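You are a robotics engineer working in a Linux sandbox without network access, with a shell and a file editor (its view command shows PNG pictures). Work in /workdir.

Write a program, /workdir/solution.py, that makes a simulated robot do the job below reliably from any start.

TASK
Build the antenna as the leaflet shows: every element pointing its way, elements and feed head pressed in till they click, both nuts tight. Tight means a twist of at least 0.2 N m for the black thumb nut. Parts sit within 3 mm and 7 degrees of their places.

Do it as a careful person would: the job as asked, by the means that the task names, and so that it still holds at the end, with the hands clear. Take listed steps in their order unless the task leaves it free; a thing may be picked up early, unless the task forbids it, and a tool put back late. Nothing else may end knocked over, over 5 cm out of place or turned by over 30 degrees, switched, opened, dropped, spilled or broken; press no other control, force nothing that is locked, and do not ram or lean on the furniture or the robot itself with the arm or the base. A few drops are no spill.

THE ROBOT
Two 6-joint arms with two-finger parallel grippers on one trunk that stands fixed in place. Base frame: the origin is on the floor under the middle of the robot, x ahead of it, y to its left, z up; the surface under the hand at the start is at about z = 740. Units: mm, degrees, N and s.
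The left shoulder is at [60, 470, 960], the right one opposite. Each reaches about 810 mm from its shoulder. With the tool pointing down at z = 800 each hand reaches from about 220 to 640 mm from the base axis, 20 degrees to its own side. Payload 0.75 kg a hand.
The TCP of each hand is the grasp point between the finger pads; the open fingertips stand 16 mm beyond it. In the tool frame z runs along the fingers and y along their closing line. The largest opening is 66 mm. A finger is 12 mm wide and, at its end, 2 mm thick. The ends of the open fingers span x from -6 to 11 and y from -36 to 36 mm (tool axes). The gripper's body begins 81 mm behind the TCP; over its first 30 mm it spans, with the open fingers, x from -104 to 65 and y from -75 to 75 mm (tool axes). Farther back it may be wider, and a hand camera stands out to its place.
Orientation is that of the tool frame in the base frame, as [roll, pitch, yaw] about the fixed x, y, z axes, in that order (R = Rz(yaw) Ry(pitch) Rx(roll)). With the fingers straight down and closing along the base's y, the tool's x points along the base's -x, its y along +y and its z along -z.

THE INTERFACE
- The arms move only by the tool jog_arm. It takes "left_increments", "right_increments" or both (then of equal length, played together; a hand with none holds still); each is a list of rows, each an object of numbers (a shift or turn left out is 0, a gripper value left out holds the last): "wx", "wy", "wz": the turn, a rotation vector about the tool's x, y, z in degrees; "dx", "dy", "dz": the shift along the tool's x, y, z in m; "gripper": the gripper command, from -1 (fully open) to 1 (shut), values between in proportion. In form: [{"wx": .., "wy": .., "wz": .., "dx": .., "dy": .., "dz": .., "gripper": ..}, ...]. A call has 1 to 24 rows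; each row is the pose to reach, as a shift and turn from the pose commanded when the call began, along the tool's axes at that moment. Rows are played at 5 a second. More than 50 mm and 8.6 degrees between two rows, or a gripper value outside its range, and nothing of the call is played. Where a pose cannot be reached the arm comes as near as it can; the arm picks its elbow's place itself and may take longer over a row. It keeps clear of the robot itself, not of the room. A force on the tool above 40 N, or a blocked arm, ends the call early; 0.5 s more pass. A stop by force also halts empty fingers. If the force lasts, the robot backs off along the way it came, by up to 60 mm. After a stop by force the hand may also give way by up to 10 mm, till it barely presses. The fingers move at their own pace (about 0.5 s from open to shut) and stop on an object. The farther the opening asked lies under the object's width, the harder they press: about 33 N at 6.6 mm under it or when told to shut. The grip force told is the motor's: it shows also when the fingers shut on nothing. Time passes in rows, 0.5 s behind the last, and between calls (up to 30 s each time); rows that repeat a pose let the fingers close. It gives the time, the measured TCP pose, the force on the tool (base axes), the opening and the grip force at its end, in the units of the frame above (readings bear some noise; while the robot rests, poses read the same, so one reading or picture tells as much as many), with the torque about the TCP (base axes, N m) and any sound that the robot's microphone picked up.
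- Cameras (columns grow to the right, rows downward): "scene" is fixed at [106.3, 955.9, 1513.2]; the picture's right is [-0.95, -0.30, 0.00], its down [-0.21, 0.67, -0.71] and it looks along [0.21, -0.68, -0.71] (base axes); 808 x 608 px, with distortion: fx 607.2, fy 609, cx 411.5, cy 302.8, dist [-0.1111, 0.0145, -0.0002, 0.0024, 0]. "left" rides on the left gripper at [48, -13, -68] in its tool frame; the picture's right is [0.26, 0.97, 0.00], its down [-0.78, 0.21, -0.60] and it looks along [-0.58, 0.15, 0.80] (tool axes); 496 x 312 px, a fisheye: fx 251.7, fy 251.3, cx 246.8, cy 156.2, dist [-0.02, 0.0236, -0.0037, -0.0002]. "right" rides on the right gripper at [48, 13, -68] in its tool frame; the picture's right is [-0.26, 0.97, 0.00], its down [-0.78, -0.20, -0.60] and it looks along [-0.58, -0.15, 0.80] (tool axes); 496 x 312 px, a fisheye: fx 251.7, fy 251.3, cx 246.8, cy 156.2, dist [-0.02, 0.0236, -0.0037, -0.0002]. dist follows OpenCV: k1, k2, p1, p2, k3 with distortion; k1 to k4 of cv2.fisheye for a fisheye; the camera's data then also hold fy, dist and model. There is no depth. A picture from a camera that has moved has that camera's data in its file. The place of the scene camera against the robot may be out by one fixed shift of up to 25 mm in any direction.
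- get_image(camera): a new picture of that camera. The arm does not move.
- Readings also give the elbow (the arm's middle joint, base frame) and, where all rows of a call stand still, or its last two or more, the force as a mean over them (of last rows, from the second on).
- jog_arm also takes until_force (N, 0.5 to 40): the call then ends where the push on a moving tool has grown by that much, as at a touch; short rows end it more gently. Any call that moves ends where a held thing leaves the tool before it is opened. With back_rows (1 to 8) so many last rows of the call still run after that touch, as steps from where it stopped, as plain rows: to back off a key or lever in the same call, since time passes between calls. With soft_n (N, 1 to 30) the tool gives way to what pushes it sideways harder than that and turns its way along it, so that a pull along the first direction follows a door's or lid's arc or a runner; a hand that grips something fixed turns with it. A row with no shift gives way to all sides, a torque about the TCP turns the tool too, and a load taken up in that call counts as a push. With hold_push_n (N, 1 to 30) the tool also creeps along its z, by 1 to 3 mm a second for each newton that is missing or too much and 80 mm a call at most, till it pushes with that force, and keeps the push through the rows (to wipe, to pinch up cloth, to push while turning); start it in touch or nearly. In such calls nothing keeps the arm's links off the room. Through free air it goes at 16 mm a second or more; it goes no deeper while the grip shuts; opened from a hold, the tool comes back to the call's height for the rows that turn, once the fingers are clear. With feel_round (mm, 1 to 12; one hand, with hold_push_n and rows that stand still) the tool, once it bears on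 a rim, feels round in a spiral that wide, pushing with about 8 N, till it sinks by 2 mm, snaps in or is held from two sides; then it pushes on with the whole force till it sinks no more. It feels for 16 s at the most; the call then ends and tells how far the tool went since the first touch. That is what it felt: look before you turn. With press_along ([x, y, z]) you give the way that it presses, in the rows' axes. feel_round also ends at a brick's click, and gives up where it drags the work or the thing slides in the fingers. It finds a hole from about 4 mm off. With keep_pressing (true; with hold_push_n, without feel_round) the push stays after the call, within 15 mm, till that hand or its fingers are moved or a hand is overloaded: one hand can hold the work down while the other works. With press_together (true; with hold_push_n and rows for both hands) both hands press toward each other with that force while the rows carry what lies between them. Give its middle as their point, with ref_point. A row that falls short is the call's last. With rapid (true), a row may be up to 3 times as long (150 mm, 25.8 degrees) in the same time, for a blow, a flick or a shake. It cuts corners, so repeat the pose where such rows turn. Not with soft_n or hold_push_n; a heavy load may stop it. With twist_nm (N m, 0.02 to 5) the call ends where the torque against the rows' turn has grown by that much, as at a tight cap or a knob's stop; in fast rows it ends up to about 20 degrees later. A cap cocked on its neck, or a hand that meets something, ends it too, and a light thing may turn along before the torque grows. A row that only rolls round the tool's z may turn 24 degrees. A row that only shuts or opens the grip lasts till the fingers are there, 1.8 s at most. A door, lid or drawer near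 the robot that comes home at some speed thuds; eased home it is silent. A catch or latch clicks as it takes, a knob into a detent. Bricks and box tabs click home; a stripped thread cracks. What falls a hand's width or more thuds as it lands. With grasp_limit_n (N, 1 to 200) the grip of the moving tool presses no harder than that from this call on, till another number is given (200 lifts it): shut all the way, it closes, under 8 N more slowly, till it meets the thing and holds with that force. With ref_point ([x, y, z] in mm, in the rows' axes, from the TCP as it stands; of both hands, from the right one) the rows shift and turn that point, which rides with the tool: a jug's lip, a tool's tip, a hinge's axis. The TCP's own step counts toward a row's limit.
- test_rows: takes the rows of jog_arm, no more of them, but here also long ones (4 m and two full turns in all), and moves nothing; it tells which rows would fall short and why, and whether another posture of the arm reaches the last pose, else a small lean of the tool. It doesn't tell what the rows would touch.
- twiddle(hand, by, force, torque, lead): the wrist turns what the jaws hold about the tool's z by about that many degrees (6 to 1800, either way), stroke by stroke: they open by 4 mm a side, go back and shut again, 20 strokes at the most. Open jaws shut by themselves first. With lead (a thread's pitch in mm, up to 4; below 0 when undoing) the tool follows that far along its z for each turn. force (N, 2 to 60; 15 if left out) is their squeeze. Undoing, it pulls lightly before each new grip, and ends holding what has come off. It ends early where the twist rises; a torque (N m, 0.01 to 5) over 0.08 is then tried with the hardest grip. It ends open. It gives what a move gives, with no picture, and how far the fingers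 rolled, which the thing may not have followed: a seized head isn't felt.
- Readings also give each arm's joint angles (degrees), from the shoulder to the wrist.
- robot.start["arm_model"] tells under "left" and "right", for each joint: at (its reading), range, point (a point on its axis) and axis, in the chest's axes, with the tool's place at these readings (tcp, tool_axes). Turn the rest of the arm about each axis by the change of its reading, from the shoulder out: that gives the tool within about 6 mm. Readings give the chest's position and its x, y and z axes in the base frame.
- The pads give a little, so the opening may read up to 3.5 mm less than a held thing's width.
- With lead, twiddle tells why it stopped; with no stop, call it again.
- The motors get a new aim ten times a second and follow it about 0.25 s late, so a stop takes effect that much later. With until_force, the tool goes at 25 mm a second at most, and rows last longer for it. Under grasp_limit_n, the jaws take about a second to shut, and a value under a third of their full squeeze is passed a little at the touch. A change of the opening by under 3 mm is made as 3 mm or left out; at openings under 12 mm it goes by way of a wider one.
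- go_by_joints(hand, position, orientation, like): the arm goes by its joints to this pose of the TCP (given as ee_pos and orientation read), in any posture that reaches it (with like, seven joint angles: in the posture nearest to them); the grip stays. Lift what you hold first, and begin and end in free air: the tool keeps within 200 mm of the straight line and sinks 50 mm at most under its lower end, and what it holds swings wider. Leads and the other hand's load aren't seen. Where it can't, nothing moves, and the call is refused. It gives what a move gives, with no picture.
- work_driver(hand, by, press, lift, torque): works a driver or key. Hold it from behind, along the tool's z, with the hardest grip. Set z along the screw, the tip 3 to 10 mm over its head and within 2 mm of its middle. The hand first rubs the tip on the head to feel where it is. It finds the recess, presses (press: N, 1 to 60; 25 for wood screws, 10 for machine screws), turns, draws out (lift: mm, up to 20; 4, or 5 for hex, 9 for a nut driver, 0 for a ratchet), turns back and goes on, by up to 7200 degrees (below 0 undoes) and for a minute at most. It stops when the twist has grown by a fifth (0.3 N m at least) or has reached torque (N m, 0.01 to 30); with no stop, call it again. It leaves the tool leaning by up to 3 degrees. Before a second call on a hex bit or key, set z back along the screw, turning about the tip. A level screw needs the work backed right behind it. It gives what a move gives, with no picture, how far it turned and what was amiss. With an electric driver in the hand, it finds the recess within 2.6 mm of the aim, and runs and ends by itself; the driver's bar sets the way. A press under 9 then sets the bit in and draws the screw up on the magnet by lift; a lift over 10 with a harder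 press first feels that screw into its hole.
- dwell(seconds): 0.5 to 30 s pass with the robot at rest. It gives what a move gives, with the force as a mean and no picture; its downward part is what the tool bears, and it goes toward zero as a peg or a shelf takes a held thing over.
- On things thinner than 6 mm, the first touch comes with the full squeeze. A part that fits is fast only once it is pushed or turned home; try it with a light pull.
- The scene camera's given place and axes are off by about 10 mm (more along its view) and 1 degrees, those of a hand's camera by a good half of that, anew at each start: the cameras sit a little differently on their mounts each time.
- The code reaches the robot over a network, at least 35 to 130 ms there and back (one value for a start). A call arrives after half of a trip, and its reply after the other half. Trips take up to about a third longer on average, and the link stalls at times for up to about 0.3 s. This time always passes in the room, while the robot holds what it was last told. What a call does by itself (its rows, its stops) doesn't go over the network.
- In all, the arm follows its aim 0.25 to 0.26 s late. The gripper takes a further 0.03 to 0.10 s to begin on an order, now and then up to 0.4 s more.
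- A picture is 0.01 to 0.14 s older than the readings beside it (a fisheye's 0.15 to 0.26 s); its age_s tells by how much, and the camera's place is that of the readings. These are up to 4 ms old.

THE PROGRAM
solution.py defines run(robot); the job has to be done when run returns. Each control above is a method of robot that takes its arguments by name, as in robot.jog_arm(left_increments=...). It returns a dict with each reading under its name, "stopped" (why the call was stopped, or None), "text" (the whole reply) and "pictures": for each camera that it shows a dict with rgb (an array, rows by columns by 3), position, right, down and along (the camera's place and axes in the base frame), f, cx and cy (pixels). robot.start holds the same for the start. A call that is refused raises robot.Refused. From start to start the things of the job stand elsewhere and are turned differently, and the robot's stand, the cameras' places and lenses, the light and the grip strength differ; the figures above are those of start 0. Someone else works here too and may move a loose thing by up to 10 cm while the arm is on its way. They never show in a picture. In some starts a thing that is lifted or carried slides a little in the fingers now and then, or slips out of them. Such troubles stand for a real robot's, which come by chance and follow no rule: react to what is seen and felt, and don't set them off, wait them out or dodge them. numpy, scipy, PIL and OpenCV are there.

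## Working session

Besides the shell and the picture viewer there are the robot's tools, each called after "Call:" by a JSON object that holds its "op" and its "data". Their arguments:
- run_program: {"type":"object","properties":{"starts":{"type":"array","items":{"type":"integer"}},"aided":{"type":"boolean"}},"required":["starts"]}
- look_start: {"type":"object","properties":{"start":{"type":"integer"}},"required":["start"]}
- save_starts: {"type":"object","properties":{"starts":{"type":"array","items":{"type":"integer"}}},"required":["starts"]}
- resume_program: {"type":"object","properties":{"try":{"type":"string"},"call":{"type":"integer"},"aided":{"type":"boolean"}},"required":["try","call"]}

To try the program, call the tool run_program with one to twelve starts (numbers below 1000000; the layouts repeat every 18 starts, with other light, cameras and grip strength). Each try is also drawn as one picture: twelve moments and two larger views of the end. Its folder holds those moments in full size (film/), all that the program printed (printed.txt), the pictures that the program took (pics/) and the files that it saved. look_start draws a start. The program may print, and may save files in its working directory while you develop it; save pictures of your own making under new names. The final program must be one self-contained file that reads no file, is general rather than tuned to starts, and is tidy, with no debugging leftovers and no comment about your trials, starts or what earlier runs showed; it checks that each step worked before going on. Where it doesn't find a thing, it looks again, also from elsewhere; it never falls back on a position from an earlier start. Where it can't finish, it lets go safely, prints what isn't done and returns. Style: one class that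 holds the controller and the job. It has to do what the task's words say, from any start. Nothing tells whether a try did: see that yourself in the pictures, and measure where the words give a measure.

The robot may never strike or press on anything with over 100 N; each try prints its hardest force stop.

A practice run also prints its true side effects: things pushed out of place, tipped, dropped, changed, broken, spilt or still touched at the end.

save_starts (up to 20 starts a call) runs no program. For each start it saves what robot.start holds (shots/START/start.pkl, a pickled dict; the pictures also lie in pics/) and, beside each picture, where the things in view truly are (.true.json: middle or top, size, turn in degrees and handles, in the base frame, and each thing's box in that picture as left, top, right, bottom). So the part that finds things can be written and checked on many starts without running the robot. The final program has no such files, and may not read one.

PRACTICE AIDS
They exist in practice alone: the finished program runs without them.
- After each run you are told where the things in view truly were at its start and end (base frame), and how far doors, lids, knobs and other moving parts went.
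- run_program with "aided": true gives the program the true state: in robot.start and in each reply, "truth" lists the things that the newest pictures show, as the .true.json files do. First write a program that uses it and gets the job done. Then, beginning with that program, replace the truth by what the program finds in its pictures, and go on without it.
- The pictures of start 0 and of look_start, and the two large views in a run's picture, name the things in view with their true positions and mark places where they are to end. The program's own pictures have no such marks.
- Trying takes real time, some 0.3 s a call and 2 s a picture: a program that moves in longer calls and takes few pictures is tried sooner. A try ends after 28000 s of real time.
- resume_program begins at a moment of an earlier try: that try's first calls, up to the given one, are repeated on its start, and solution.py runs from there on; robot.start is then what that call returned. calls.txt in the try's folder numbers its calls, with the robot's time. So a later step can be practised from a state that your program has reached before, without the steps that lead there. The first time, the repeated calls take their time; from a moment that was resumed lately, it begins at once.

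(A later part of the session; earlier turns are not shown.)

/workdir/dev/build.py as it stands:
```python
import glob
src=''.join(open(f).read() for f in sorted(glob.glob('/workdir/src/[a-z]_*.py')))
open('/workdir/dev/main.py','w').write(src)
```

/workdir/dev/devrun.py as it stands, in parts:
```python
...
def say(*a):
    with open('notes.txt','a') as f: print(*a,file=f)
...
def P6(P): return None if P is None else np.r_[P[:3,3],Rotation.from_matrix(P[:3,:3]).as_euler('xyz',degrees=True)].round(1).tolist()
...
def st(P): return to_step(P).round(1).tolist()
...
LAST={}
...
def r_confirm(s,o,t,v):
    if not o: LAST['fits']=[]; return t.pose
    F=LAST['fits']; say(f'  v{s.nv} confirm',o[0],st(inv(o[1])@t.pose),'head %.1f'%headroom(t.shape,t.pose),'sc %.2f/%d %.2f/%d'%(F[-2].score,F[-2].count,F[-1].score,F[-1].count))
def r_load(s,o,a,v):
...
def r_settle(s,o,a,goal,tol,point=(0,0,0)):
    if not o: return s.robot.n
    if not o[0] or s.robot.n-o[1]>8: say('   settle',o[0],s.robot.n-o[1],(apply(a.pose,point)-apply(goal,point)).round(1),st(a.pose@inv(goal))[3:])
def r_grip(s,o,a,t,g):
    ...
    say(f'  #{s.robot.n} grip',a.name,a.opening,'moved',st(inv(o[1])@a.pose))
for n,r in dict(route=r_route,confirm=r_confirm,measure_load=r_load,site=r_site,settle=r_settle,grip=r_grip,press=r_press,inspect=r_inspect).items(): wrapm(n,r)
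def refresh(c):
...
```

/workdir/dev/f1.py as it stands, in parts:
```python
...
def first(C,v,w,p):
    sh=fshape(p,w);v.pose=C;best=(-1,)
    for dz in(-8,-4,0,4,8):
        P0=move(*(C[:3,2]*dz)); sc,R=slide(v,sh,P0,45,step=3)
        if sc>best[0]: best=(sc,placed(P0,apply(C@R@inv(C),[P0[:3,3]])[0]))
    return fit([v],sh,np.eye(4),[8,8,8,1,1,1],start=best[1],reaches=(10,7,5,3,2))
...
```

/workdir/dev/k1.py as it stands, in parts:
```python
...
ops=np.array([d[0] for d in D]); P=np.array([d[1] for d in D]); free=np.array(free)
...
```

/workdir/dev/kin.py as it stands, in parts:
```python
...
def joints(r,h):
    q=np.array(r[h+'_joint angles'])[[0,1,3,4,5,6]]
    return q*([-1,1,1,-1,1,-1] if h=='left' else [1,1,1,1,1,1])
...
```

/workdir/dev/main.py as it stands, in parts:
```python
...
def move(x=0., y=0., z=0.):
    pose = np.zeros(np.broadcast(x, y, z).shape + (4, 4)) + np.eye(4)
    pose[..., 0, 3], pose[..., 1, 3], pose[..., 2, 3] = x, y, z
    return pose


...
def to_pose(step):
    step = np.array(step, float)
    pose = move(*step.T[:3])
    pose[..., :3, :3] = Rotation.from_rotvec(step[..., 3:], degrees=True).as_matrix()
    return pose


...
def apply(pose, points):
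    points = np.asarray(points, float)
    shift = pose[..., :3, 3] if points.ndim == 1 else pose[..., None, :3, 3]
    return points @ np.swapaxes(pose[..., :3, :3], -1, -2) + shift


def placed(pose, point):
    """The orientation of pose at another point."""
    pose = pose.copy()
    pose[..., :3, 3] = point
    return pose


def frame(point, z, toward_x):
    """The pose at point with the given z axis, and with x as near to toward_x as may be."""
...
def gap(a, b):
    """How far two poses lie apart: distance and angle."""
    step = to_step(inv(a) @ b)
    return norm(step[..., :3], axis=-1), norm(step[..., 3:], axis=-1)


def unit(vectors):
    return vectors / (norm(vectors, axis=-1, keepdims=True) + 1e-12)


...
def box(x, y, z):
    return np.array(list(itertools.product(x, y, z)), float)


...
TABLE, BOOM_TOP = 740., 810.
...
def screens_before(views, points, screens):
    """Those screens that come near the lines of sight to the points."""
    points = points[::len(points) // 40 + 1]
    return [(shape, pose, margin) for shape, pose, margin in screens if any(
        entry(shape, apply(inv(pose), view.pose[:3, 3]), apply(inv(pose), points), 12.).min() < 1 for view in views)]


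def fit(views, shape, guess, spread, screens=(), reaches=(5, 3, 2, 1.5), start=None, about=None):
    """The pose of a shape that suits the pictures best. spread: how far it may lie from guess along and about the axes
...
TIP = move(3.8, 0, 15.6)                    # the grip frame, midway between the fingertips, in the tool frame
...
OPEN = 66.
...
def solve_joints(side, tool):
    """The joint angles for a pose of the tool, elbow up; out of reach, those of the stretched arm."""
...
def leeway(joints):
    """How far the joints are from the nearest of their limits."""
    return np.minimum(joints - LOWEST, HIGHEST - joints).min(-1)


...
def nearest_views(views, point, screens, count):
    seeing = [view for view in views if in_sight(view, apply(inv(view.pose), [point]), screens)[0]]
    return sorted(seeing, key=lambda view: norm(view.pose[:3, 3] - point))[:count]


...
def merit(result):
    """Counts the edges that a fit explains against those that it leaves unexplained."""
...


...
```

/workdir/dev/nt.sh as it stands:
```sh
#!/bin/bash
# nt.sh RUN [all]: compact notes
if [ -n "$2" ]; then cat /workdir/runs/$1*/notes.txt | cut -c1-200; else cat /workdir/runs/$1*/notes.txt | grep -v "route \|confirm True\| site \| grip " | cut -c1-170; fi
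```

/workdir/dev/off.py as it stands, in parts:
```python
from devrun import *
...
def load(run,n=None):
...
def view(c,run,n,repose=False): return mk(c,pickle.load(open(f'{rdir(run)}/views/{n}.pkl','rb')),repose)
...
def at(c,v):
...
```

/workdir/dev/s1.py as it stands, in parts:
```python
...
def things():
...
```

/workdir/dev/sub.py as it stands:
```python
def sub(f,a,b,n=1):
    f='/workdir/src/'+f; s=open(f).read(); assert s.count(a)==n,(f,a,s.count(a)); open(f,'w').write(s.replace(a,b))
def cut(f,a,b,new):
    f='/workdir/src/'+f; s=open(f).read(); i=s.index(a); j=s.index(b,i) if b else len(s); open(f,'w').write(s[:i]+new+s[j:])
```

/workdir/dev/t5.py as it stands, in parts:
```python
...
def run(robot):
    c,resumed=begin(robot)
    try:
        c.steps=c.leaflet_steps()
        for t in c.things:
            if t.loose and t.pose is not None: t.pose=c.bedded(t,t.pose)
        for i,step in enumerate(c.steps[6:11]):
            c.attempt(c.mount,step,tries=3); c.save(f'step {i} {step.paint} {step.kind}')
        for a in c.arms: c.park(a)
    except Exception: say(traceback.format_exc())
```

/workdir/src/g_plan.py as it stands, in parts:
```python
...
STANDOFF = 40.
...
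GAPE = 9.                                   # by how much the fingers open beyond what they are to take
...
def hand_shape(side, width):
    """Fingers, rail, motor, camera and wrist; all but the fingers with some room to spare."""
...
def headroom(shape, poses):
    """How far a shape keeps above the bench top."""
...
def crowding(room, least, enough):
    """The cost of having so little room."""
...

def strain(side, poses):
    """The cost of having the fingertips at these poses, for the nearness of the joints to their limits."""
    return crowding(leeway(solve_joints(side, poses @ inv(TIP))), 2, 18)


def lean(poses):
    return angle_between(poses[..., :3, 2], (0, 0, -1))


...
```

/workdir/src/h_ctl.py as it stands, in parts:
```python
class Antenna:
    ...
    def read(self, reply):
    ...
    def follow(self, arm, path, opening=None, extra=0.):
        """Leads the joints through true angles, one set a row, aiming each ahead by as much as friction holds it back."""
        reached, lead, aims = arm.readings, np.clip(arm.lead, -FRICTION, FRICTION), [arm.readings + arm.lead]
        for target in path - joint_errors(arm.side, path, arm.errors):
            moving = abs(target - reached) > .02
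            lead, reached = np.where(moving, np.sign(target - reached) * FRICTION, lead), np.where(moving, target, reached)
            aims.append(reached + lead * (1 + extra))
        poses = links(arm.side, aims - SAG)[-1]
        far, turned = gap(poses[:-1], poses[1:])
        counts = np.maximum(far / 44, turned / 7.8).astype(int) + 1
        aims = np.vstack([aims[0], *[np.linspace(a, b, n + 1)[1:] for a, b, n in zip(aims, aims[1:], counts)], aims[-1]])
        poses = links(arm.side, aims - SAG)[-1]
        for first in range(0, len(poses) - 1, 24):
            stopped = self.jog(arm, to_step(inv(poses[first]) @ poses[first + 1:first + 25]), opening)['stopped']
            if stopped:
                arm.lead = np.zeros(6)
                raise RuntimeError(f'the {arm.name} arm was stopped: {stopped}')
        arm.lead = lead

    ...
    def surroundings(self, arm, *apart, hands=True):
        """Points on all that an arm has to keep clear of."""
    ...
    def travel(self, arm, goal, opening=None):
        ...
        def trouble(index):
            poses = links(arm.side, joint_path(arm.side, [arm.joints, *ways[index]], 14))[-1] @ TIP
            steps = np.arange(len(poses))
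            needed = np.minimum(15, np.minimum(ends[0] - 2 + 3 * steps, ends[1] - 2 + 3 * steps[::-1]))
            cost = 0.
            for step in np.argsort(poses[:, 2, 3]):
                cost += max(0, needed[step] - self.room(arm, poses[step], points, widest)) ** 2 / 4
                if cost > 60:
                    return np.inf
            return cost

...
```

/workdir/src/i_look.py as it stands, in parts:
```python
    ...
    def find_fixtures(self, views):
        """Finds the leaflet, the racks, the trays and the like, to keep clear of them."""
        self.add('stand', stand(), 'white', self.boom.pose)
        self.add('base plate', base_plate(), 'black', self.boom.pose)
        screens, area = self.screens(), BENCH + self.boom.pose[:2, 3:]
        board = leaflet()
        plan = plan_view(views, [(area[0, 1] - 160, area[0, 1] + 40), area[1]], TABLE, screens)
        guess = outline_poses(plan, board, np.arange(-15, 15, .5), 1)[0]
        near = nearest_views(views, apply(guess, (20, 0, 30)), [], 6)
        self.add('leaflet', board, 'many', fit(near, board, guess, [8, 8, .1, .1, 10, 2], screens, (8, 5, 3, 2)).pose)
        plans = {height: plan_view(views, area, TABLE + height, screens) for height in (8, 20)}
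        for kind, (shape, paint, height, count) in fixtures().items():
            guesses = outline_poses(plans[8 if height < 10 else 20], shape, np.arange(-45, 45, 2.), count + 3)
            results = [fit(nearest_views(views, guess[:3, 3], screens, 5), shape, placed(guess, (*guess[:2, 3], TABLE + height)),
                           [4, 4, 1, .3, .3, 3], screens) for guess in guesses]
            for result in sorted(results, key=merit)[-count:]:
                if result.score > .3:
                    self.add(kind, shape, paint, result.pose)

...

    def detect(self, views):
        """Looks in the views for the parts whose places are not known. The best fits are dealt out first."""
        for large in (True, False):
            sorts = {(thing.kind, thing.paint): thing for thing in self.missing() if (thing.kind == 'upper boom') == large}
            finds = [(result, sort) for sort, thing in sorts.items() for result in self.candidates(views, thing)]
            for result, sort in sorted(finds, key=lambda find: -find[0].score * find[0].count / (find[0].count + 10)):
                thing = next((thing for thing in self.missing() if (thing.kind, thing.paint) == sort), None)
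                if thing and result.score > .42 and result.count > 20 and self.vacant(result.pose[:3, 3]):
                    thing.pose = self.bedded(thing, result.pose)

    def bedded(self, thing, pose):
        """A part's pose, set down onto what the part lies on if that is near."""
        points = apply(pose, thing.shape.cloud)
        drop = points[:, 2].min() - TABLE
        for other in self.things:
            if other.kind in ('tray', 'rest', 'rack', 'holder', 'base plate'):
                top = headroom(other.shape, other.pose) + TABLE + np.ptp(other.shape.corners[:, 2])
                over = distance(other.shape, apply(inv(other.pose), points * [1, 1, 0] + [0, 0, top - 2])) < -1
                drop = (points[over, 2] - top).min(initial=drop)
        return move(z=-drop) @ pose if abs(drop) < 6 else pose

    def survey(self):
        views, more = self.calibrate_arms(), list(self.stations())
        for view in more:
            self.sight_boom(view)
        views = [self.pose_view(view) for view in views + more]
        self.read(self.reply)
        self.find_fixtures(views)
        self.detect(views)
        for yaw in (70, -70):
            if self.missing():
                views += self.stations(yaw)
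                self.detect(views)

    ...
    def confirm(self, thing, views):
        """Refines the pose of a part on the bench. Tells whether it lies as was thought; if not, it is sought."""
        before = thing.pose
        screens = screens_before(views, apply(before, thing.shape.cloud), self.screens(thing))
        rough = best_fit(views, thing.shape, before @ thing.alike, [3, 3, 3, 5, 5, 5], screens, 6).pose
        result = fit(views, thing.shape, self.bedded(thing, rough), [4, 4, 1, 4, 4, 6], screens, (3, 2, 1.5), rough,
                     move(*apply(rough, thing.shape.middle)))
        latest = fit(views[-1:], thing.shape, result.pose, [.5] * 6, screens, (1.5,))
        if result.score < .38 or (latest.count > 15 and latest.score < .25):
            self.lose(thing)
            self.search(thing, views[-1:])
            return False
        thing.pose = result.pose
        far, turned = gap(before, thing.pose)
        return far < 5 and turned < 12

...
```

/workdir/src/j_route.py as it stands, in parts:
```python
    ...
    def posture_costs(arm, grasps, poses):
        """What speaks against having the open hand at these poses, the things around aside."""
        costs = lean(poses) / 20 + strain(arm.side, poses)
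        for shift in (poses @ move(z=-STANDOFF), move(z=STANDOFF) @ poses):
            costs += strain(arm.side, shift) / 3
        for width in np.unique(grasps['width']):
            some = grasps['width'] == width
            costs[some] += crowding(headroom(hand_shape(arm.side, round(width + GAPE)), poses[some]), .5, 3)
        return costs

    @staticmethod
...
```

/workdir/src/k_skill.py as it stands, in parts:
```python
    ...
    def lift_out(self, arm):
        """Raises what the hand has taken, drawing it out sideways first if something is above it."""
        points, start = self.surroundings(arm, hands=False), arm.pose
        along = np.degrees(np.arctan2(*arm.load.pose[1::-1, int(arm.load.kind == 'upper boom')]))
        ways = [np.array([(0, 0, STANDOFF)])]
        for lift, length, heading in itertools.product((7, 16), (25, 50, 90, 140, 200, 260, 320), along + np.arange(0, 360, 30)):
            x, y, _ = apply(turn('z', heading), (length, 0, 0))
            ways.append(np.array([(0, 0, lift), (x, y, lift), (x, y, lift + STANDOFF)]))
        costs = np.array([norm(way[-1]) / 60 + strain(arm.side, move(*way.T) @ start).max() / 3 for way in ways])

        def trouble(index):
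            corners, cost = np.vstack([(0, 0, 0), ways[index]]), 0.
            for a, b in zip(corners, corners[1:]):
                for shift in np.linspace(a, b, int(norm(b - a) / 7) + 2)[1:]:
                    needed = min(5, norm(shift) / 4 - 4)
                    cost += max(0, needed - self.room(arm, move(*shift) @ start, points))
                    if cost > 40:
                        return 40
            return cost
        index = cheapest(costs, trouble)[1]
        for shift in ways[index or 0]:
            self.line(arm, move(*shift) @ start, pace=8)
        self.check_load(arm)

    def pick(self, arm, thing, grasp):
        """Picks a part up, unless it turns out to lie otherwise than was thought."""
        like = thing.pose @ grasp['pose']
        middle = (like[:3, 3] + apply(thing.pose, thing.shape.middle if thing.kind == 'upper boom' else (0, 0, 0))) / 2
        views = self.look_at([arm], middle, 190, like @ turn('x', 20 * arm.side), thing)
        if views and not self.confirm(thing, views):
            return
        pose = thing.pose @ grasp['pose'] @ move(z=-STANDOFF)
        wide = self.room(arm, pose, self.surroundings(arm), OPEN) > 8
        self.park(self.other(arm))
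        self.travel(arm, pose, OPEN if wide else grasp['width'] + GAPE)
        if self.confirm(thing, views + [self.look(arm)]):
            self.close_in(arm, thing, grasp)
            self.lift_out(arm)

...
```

```bash
cd /workdir/dev; export OMP_NUM_THREADS=1 OPENBLAS_NUM_THREADS=1; cat > k3.py <<'E'
from k1 import *
def keypts(w):
    f=[(x,s*(w/2+y),-d) for s in (1,-1) for x,y,d in ((0,2,0),(-10,9,21),(8,9,21),(-15,17,42),(13,17,42),(-28,26,66),(22,28,66))]
    return np.array(f+[(x,y,z) for x in (-30,22) for y in (-70,70) for z in (-90,-130)]+[(x,y,z) for x,y,z in ((-108,0,-97),(-108,0,-160),(-70,0,-97),(62,-13,-78),(62,-13,-108))])
K={w:keypts(w) for w in (66,17)}
pts=np.array([apply(p,K[w]) for p,w in zip(P,ops)])
def model(p):
    X,Z,m,R,H=p; dx,dz=pts[...,0]-X,pts[...,2]-Z
    a=np.where((dx>0)&(dz>0),np.hypot(dx,dz),np.maximum(dx,dz))-m
    b=np.maximum(np.hypot(pts[...,0]-60,pts[...,1]-470)-R,pts[...,2]-H)
    return np.minimum(a,b).min(1)
for m in (0,20):
  r=least_squares(lambda p:np.r_[model(p),(p[2]-m)*10],[170,830,m,120,1000],loss='soft_l1'); e=model(r.x); print(r.x,np.percentile(e,[0,2,10,50,90,98,100]))
  for y in range(0,700,100): k=(P[:,1,3]>y)&(P[:,1,3]<y+100); print(y,k.sum(),np.percentile(e[k],[0,10,50,90,100]))
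k=P[:,2,3]<746; print('low',np.percentile(e[k],[0,10,50,90,100]))
for i in np.argsort(-e)[:8]: print(e[i].round(),ops[i],P6(P[i]),solve_joints(1,P[i]@inv(TIP)).round())
E
python3 k3.py
```

```text
[ 178.37  841.2    -2.56  100.14 -315.94] [-29.39 -19.24  -8.78  -0.12  13.33  42.53  55.74]
0 82 [-24.59 -14.37  -2.22   4.35  13.44]
100 138 [-24.13  -8.62  -0.71   4.54  16.5 ]
200 93 [-13.7   -6.68   0.24   5.85  19.16]
300 58 [-15.5   -5.78   0.03  12.01  41.23]
400 75 [-11.69  -3.99   4.85  40.88  55.74]
500 87 [-24.93  -9.18   0.75  24.17  53.47]
600 8 [-29.39 -28.53 -15.74   2.51  12.72]
[172.63 831.47   3.21 103.85 916.06] [-29.42 -17.07  -8.36  -0.1    5.82  12.4   23.7 ]
0 82 [-22.87 -11.01  -1.12   4.86  13.41]
100 138 [-20.18  -6.82   0.17   5.25  16.47]
200 93 [-11.03  -6.     0.95   7.61  21.66]
300 58 [-12.83  -7.3    0.8    5.02  11.97]
400 75 [-23.24  -9.19  -0.61   5.52  23.7 ]
500 87 [-20.97  -9.03  -0.1    6.56  14.95]
600 8 [-29.42 -28.56 -13.82  -1.71  -1.25]
low [-29.42  -9.62  -0.9    5.06  21.66]
24.0 17 [254.0, 419.4, 771.2, 179.6, 0.1, 20.6] [-15.   2. 153.  -1.  25. 145.]
22.0 66 [305.0, 206.4, 745.0, -161.8, -20.2, 26.0] [-60.  36. 105.  24.  59.  75.]
21.0 17 [242.0, 461.2, 761.2, 179.5, 5.9, -43.9] [  -6.    5.  153.    7.   27. -148.]
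19.0 66 [280.0, 257.9, 745.0, -151.5, -31.5, 37.4] [-61.  40. 105.  24.  72.  58.]
18.0 66 [350.0, 262.5, 791.3, 156.8, -34.0, 13.1] [-43.  13. 149. 148.  24. -16.]
16.0 66 [314.0, 149.7, 745.0, 163.7, 46.2, -174.8] [ -74.   42.  105.   57.   61. -127.]
15.0 17 [273.0, 513.5, 745.0, -156.7, -17.2, 36.0] [-16.  19. 148.  53.  35.  74.]
14.0 17 [169.0, 418.6, 865.9, -179.7, -14.0, 150.0] [-26. -22. 151.   1.  66.   3.]
```

```bash
cd /workdir/dev; export OMP_NUM_THREADS=1 OPENBLAS_NUM_THREADS=1; python3 - <<'E'
from sub import *
cut('g_plan.py',"def strain(","def lean(",'''def body_room(side, poses, width):
    """How far a hand at these poses keeps from the zones round its base and shoulder that the robot will not enter."""
    finger = np.array([(0, 2, 0), (-10, 9, -21), (8, 9, -21), (-15, 17, -42), (13, 17, -42), (-28, 26, -66), (22, 28, -66)])
    finger = finger + [0, width / 2, 0]
    points = np.vstack([finger, finger * [1, -1, 1], box((-30, 22), (-70, 70), (-90, -130)),
                        box((-108, -70, 62), (0,), (-90,)), (-108, 0, -160)])
    room, near = np.full(poses.shape[:-2], 99.), (poses[..., 0, 3] < 380) & (poses[..., 2, 3] < 1000)
    x, y, z = np.moveaxis(apply(poses[near], points), -1, 0)
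    room[near] = np.minimum(np.maximum(x - 176, z - 835), np.maximum(np.hypot(x - 60, y - 470 * side) - 104, z - 916)).min(-1)
    return room


def strain(side, poses, width=OPEN):
    """The cost of having the fingertips at these poses, for the nearness of the joints' limits and of the robot itself."""
    return crowding(leeway(solve_joints(side, poses @ inv(TIP))), 2, 18) + crowding(body_room(side, poses, width), 4, 26)


''')
cut('j_route.py',"        costs = lean(poses) / 20","        return costs\n",'''        costs = lean(poses) / 20
        for width in np.unique(grasps['width']):
            some, opening = grasps['width'] == width, round(width + GAPE)
            costs[some] += crowding(headroom(hand_shape(arm.side, opening), poses[some]), .5, 3)
            for shifted, weight in ((poses[some], 1), (poses[some] @ move(z=-STANDOFF), .3), (move(z=STANDOFF) @ poses[some], .3)):
                costs[some] += weight * strain(arm.side, shifted, opening)
''')
sub('h_ctl.py',"""            cost = 0.
            for step in np.argsort""","""            margin = body_room(arm.side, poses, widest)
            cost = 2 * max(0, min(22, margin[0], margin[-1]) - margin.min())
            for step in np.argsort""")
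sub('h_ctl.py',"""            if stopped:
                arm.lead = np.zeros(6)
                raise RuntimeError(f'the {arm.name} arm was stopped: {stopped}')
""","""            far, turned = gap(arm.tool, poses[first:first + 25][-1])
            if stopped or far > 40 or turned > 9:
                arm.lead = np.zeros(6)
                raise RuntimeError(f'the {arm.name} arm was stopped: {stopped or "it fell short"}')
""")
sub('k_skill.py',"strain(arm.side, move(*way.T) @ start)","strain(arm.side, move(*way.T) @ start, arm.opening)")
sub('k_skill.py',"wide = self.room(arm, pose, self.surroundings(arm), OPEN) > 8","wide = min(self.room(arm, pose, self.surroundings(arm), OPEN), body_room(arm.side, pose[None], OPEN)[0] - 15) > 8")
sub('k_skill.py',"along = np.degrees(np.arctan2(*arm.load.pose[1::-1, int(arm.load.kind == 'upper boom')]))","along = np.degrees(np.arctan2(*arm.load.pose[1::-1, np.ptp(arm.load.shape.corners, axis=0).argmax()]))")
sub('i_look.py',"""        result = fit(views, thing.shape, self.bedded(thing, rough), [4, 4, 1, 4, 4, 6], screens, (3, 2, 1.5), rough,
                     move(*apply(rough, thing.shape.middle)))
""","""        result = self.resting_fit(views, thing, rough, screens)
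""")
sub('i_look.py',"    def survey(self):",'''    def resting_fit(self, views, thing, rough, screens):
        """Refines a pose of a part that lies on something: flat on a face, unless the views clearly say otherwise."""
        size, middle = np.ptp(thing.shape.corners, axis=0), apply(rough, thing.shape.middle)
        along = rough[:3, size.argmax()] * (size.max() > 50)
        faces = np.vstack([rough[:3, :3].T, -rough[:3, :3].T])
        swing = np.cross(faces[faces[:, 2].argmax()], unit([0, 0, 1] - along * along[2]))
        flat = placed(to_pose(np.r_[0, 0, 0, unit(swing) * np.degrees(np.arcsin(norm(swing)))]), middle) @ move(*-middle) @ rough
        about = frame(middle, (0, 0, 1), along + [1e-3, 0, 0])
        flat, free = (fit(views, thing.shape, self.bedded(thing, pose), [4, 4, 1, *tilts, 6], screens, (4, 2, 1.5), pose, about)
                      for pose, tilts in ((flat, (.3, 3 if along.any() else .3)), (rough, (4, 4))))
        return free if merit(free) > merit(flat) + 2 + .05 * flat.count else flat

    def survey(self):''')
sub('i_look.py',"thing.pose = self.bedded(thing, result.pose)","""near = nearest_views(views, apply(result.pose, thing.shape.middle), [], 5)
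                    screens = screens_before(near, apply(result.pose, thing.shape.cloud), self.screens())
                    thing.pose = self.resting_fit(near, thing, result.pose, screens).pose""")
s=open('devrun.py').read()
s=s.replace("""    if not o: return s.robot.n
    if not o[0] or s.robot.n-o[1]>8: say('   settle',o[0],s.robot.n-o[1],(apply(a.pose,point)-apply(goal,point)).round(1),st(a.pose@inv(goal))[3:])""","""    if not o: LAST['trace']=[(a.pose,a.joints)]; return s.robot.n
    T=LAST.pop('trace')
    if not o[0] or s.robot.n-o[1]>8:
        say('   settle',o[0],s.robot.n-o[1],(apply(a.pose,point)-apply(goal,point)).round(1),st(a.pose@inv(goal))[3:])
        say('     trace',a.joints.round(),*[(apply(P,point)-apply(goal,point)).round(1).tolist() for P,J in T]); say('     tracej',*[(J-a.joints).round(2).tolist() for P,J in T])
def r_follow(s,o,a,*x,**k):
    if o and 'trace' in LAST: LAST['trace'].append((a.pose,a.joints))""")
s=s.replace("dict(route=r_route,","dict(follow=r_follow,route=r_route,")
s=s.replace("F=LAST['fits']; say(f'  v{s.nv} confirm',o[0],st(inv(o[1])@t.pose),'head %.1f'%headroom(t.shape,t.pose),'sc %.2f/%d %.2f/%d'%(F[-2].score,F[-2].count,F[-1].score,F[-1].count))","F=LAST['fits']; say(f'  v{s.nv} confirm',o[0],st(inv(o[1])@t.pose),'head %.1f'%headroom(t.shape,t.pose),'flat %.2f/%d free %.2f last %.2f/%d'%(F[-3].score,F[-3].count,F[-2].score,F[-1].score,F[-1].count))")
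open('devrun.py','w').write(s)
E
sed -i 's/grep -v "route /grep -v "trace\\|route /' nt.sh
python3 build.py; python3 - <<'E'
from off import *
c=load('018'); t=c.things[16]; v=view(c,'018',69); at(c,v); P0=t.pose
for ns in ([69],[70],[71,72],[73,74],[75],[75,76]):
    t.pose=P0; V=[view(c,'018',n) for n in ns]; LAST['fits']=[]; print(ns,c.confirm(t,V),P6(t.pose),[round(f.score,2) for f in LAST['fits'][-3:]])
E
python3 p1.py | cut -c1-90; sed -i 's/from t6 /from t5 /' ../solution.py
```

```text
[69] False [267.1, 345.9, 756.8, -1.6, 0.0, 0.4] [np.float64(0.75), np.float64(0.72), np.float64(0.75)]
[70] False [268.1, 348.4, 767.5, 0.2, -0.0, 0.5] [np.float64(0.85), np.float64(0.84), np.float64(0.85)]
[71, 72] False [268.7, 348.5, 767.6, 0.3, 0.0, 0.2] [np.float64(0.78), np.float64(0.78), np.float64(0.85)]
[73, 74] False [268.6, 348.7, 767.6, 0.4, -0.0, 0.3] [np.float64(0.83), np.float64(0.83), np.float64(0.89)]
[75] False [269.5, 348.3, 762.7, -0.7, -0.0, 0.1] [np.float64(0.76), np.float64(0.77), np.float64(0.8)]
[75, 76] False [268.5, 348.5, 766.9, 0.1, -0.1, 0.3] [np.float64(0.84), np.float64(0.81), np.float64(0.88)]
red element2 [543. 363.] 0.7s n193 cost 23.7 l w8 p[31, 5, 0] z[0.0, 1.0, -0.0] y[0.0, -0.
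red element3 [ 527. -267.] 0.3s n73 cost 16.2 r w8 p[54, 4, 1] z[0.0, 1.0, 0.3] y[0.0, -0.
orange element4 [636. 232.] 0.3s n173 cost 22.9 l w8 p[53, 4, 0] z[-0.3, 1.0, -0.0] y[0.0,
orange element5 [463. -78.] 0.1s n2 cost 16.5 r w8 p[37, 0, -5] z[-0.7, 0.0, -0.7] y[0.0, 
yellow element6 [502.  72.] 0.8s n84 cost 28.3 l w8 p[30, 2, 1] z[-0.3, 0.9, 0.3] y[0.0, -
yellow element7 [219. 414.] 0.2s n45 cost 28.4 l w8 p[21, 3, -1] z[0.0, 1.0, -0.3] y[0.0, 
green element8 [373. 631.] 0.4s n154 cost 21.8 l w8 p[31, 5, 0] z[0.0, 1.0, -0.0] y[0.0, -
green element9 [472.   2.] 0.0s n1 cost 11.3 r w8 p[41, 4, 0] z[-0.3, 1.0, -0.0] y[0.0, 0.
blue element10 [564. 292.] 0.2s n57 cost 22.1 l w8 p[31, 4, 1] z[0.0, 1.0, 0.3] y[0.0, 0.3
blue element11 [ 325. -141.] 0.3s n61 cost 12.4 r w8 p[42, 4, 0] z[0.0, 1.0, -0.0] y[0.0, 
purple element12 [273. 595.] 0.2s n47 cost 24.8 l w8 p[32, 4, 0] z[0.3, 1.0, -0.0] y[0.0, 
purple element13 [599.  47.] 0.0s n0 cost 70.0
brass spacer14 [257. 645.] 0.4s n0 cost 2.3 l w20 p[-1, -1, -4] z[-0.2, -0.2, -1.0] y[-0.7
white spacer15 [352. 327.] 0.2s n0 cost 0.9 l w20 p[0, 0, -4] z[0.0, 0.0, -1.0] y[0.5, 0.9
many upper boom16 [268. 348.] 0.0s n0 cost 5.3 l w20 p[0, -174, -16] z[0.0, 0.0, -1.0] y[1
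black nut17 [ 263. -161.] 0.2s n0 cost 24.3 l w25 p[0, -5, -2] z[-0.0, -0.5, -0.9] y[-1.0,
black nut18 [ 399. -212.] 0.8s n296 cost 70.0
white feed head19 [358. 150.] 0.4s n150 cost 14.3 l w8 p[0, -3, -19] z[-0.0, -1.0, 0.3] y[
```

```bash
cd /workdir/dev; export OMP_NUM_THREADS=1 OPENBLAS_NUM_THREADS=1; python3 - <<'E'
from sub import *
sub('i_look.py',"""        drop = points[:, 2].min() - TABLE
""","""        drop = points[:, 2].min() - TABLE
        if thing.kind == 'upper boom' and drop > 4:     # its rest hardly shows under it
            drop -= 8
""")
sub('i_look.py',"""        plans = {height""","""        self.detect(views, [True])
        screens = self.screens()
        plans = {height""")
sub('i_look.py',"""    def detect(self, views):
        \"\"\"Looks in the views for the parts whose places are not known. The best fits are dealt out first.\"\"\"
        for large in (True, False):""","""    def detect(self, views, sizes=(True, False)):
        \"\"\"Looks in the views for the parts whose places are not known. The large one and the best fits are dealt out first.\"\"\"
        for large in sizes:""")
E
python3 build.py; sed -i 's/if t.loose and t.pose is not None: t.pose=c.bedded(t,t.pose)/if t.loose and t.pose is not None: t.pose=c.bedded(t,t.pose)/' t5.py; cat > ../solution.py <<'E'
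import sys; sys.path.insert(0,'/workdir/dev')
from t5 import run
E
```

```text
(no output)
```

Call:
{"op": "resume_program", "data": {"try": "013_start0", "call": 190, "aided": true}}

```text
start 0: the program ran to its end; ended at 967 s after 376 calls; force stops 0; side effects: none; picture: runs/022_start0/film.png
truly, at the start (base frame, mm): upper boom middle [268.0, 174.0, 758.0], turned -90.0 degrees; red antenna element middle [568.0, 428.0, 747.0], turned 74.0 degrees; red antenna element middle [595.0, -278.0, 747.0], turned -4.0 degrees; orange antenna element middle [579.0, 236.0, 747.0], turned 180.0 degrees; orange antenna element middle [404.0, -77.0, 761.0], turned 89.0 degrees; yellow antenna element middle [206.0, 367.0, 747.0], turned -98.0 degrees; yellow antenna element middle [494.0, 118.0, 752.0], turned -75.0 degrees; green antenna element middle [369.0, 593.0, 747.0], turned -87.0 degrees; green antenna element middle [431.0, -7.0, 747.0], turned -158.0 degrees; blue antenna element middle [543.0, 315.0, 747.0], turned 141.0 degrees; blue antenna element middle [315.0, -173.0, 747.0], turned -91.0 degrees; purple antenna element middle [248.0, 598.0, 748.0], turned -170.0 degrees; purple antenna element middle [589.0, 21.0, 748.0], turned -87.0 degrees; brass spacer middle [258.0, 646.0, 750.0], turned -179.0 degrees; white spacer middle [352.0, 327.0, 750.0], turned 5.0 degrees; black thumb nut middle [260.0, -161.0, 756.0], turned 130.0 degrees
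truly, at the end (base frame, mm): upper boom middle [450.0, 190.0, 840.0], turned -90.0 degrees; red antenna element middle [568.0, 428.0, 747.0], turned 74.0 degrees; red antenna element middle [595.0, -278.0, 747.0], turned -4.0 degrees; orange antenna element middle [579.0, 236.0, 747.0], turned 180.0 degrees; orange antenna element middle [404.0, -77.0, 761.0], turned 89.0 degrees; yellow antenna element middle [206.0, 367.0, 747.0], turned -98.0 degrees; yellow antenna element middle [494.0, 118.0, 752.0], turned -75.0 degrees; green antenna element middle [369.0, 593.0, 747.0], turned -87.0 degrees; green antenna element middle [431.0, -7.0, 747.0], turned -158.0 degrees; blue antenna element middle [543.0, 315.0, 747.0], turned 141.0 degrees; blue antenna element middle [315.0, -173.0, 747.0], turned -91.0 degrees; purple antenna element middle [247.0, 598.0, 748.0], turned -170.0 degrees; purple antenna element middle [589.0, 21.0, 748.0], turned -87.0 degrees; brass spacer middle [450.0, 364.0, 820.0], turned 82.0 degrees; white spacer middle [450.0, 52.0, 820.0], turned 141.0 degrees; black thumb nut middle [450.0, 364.0, 863.0], turned 127.0 degrees
```

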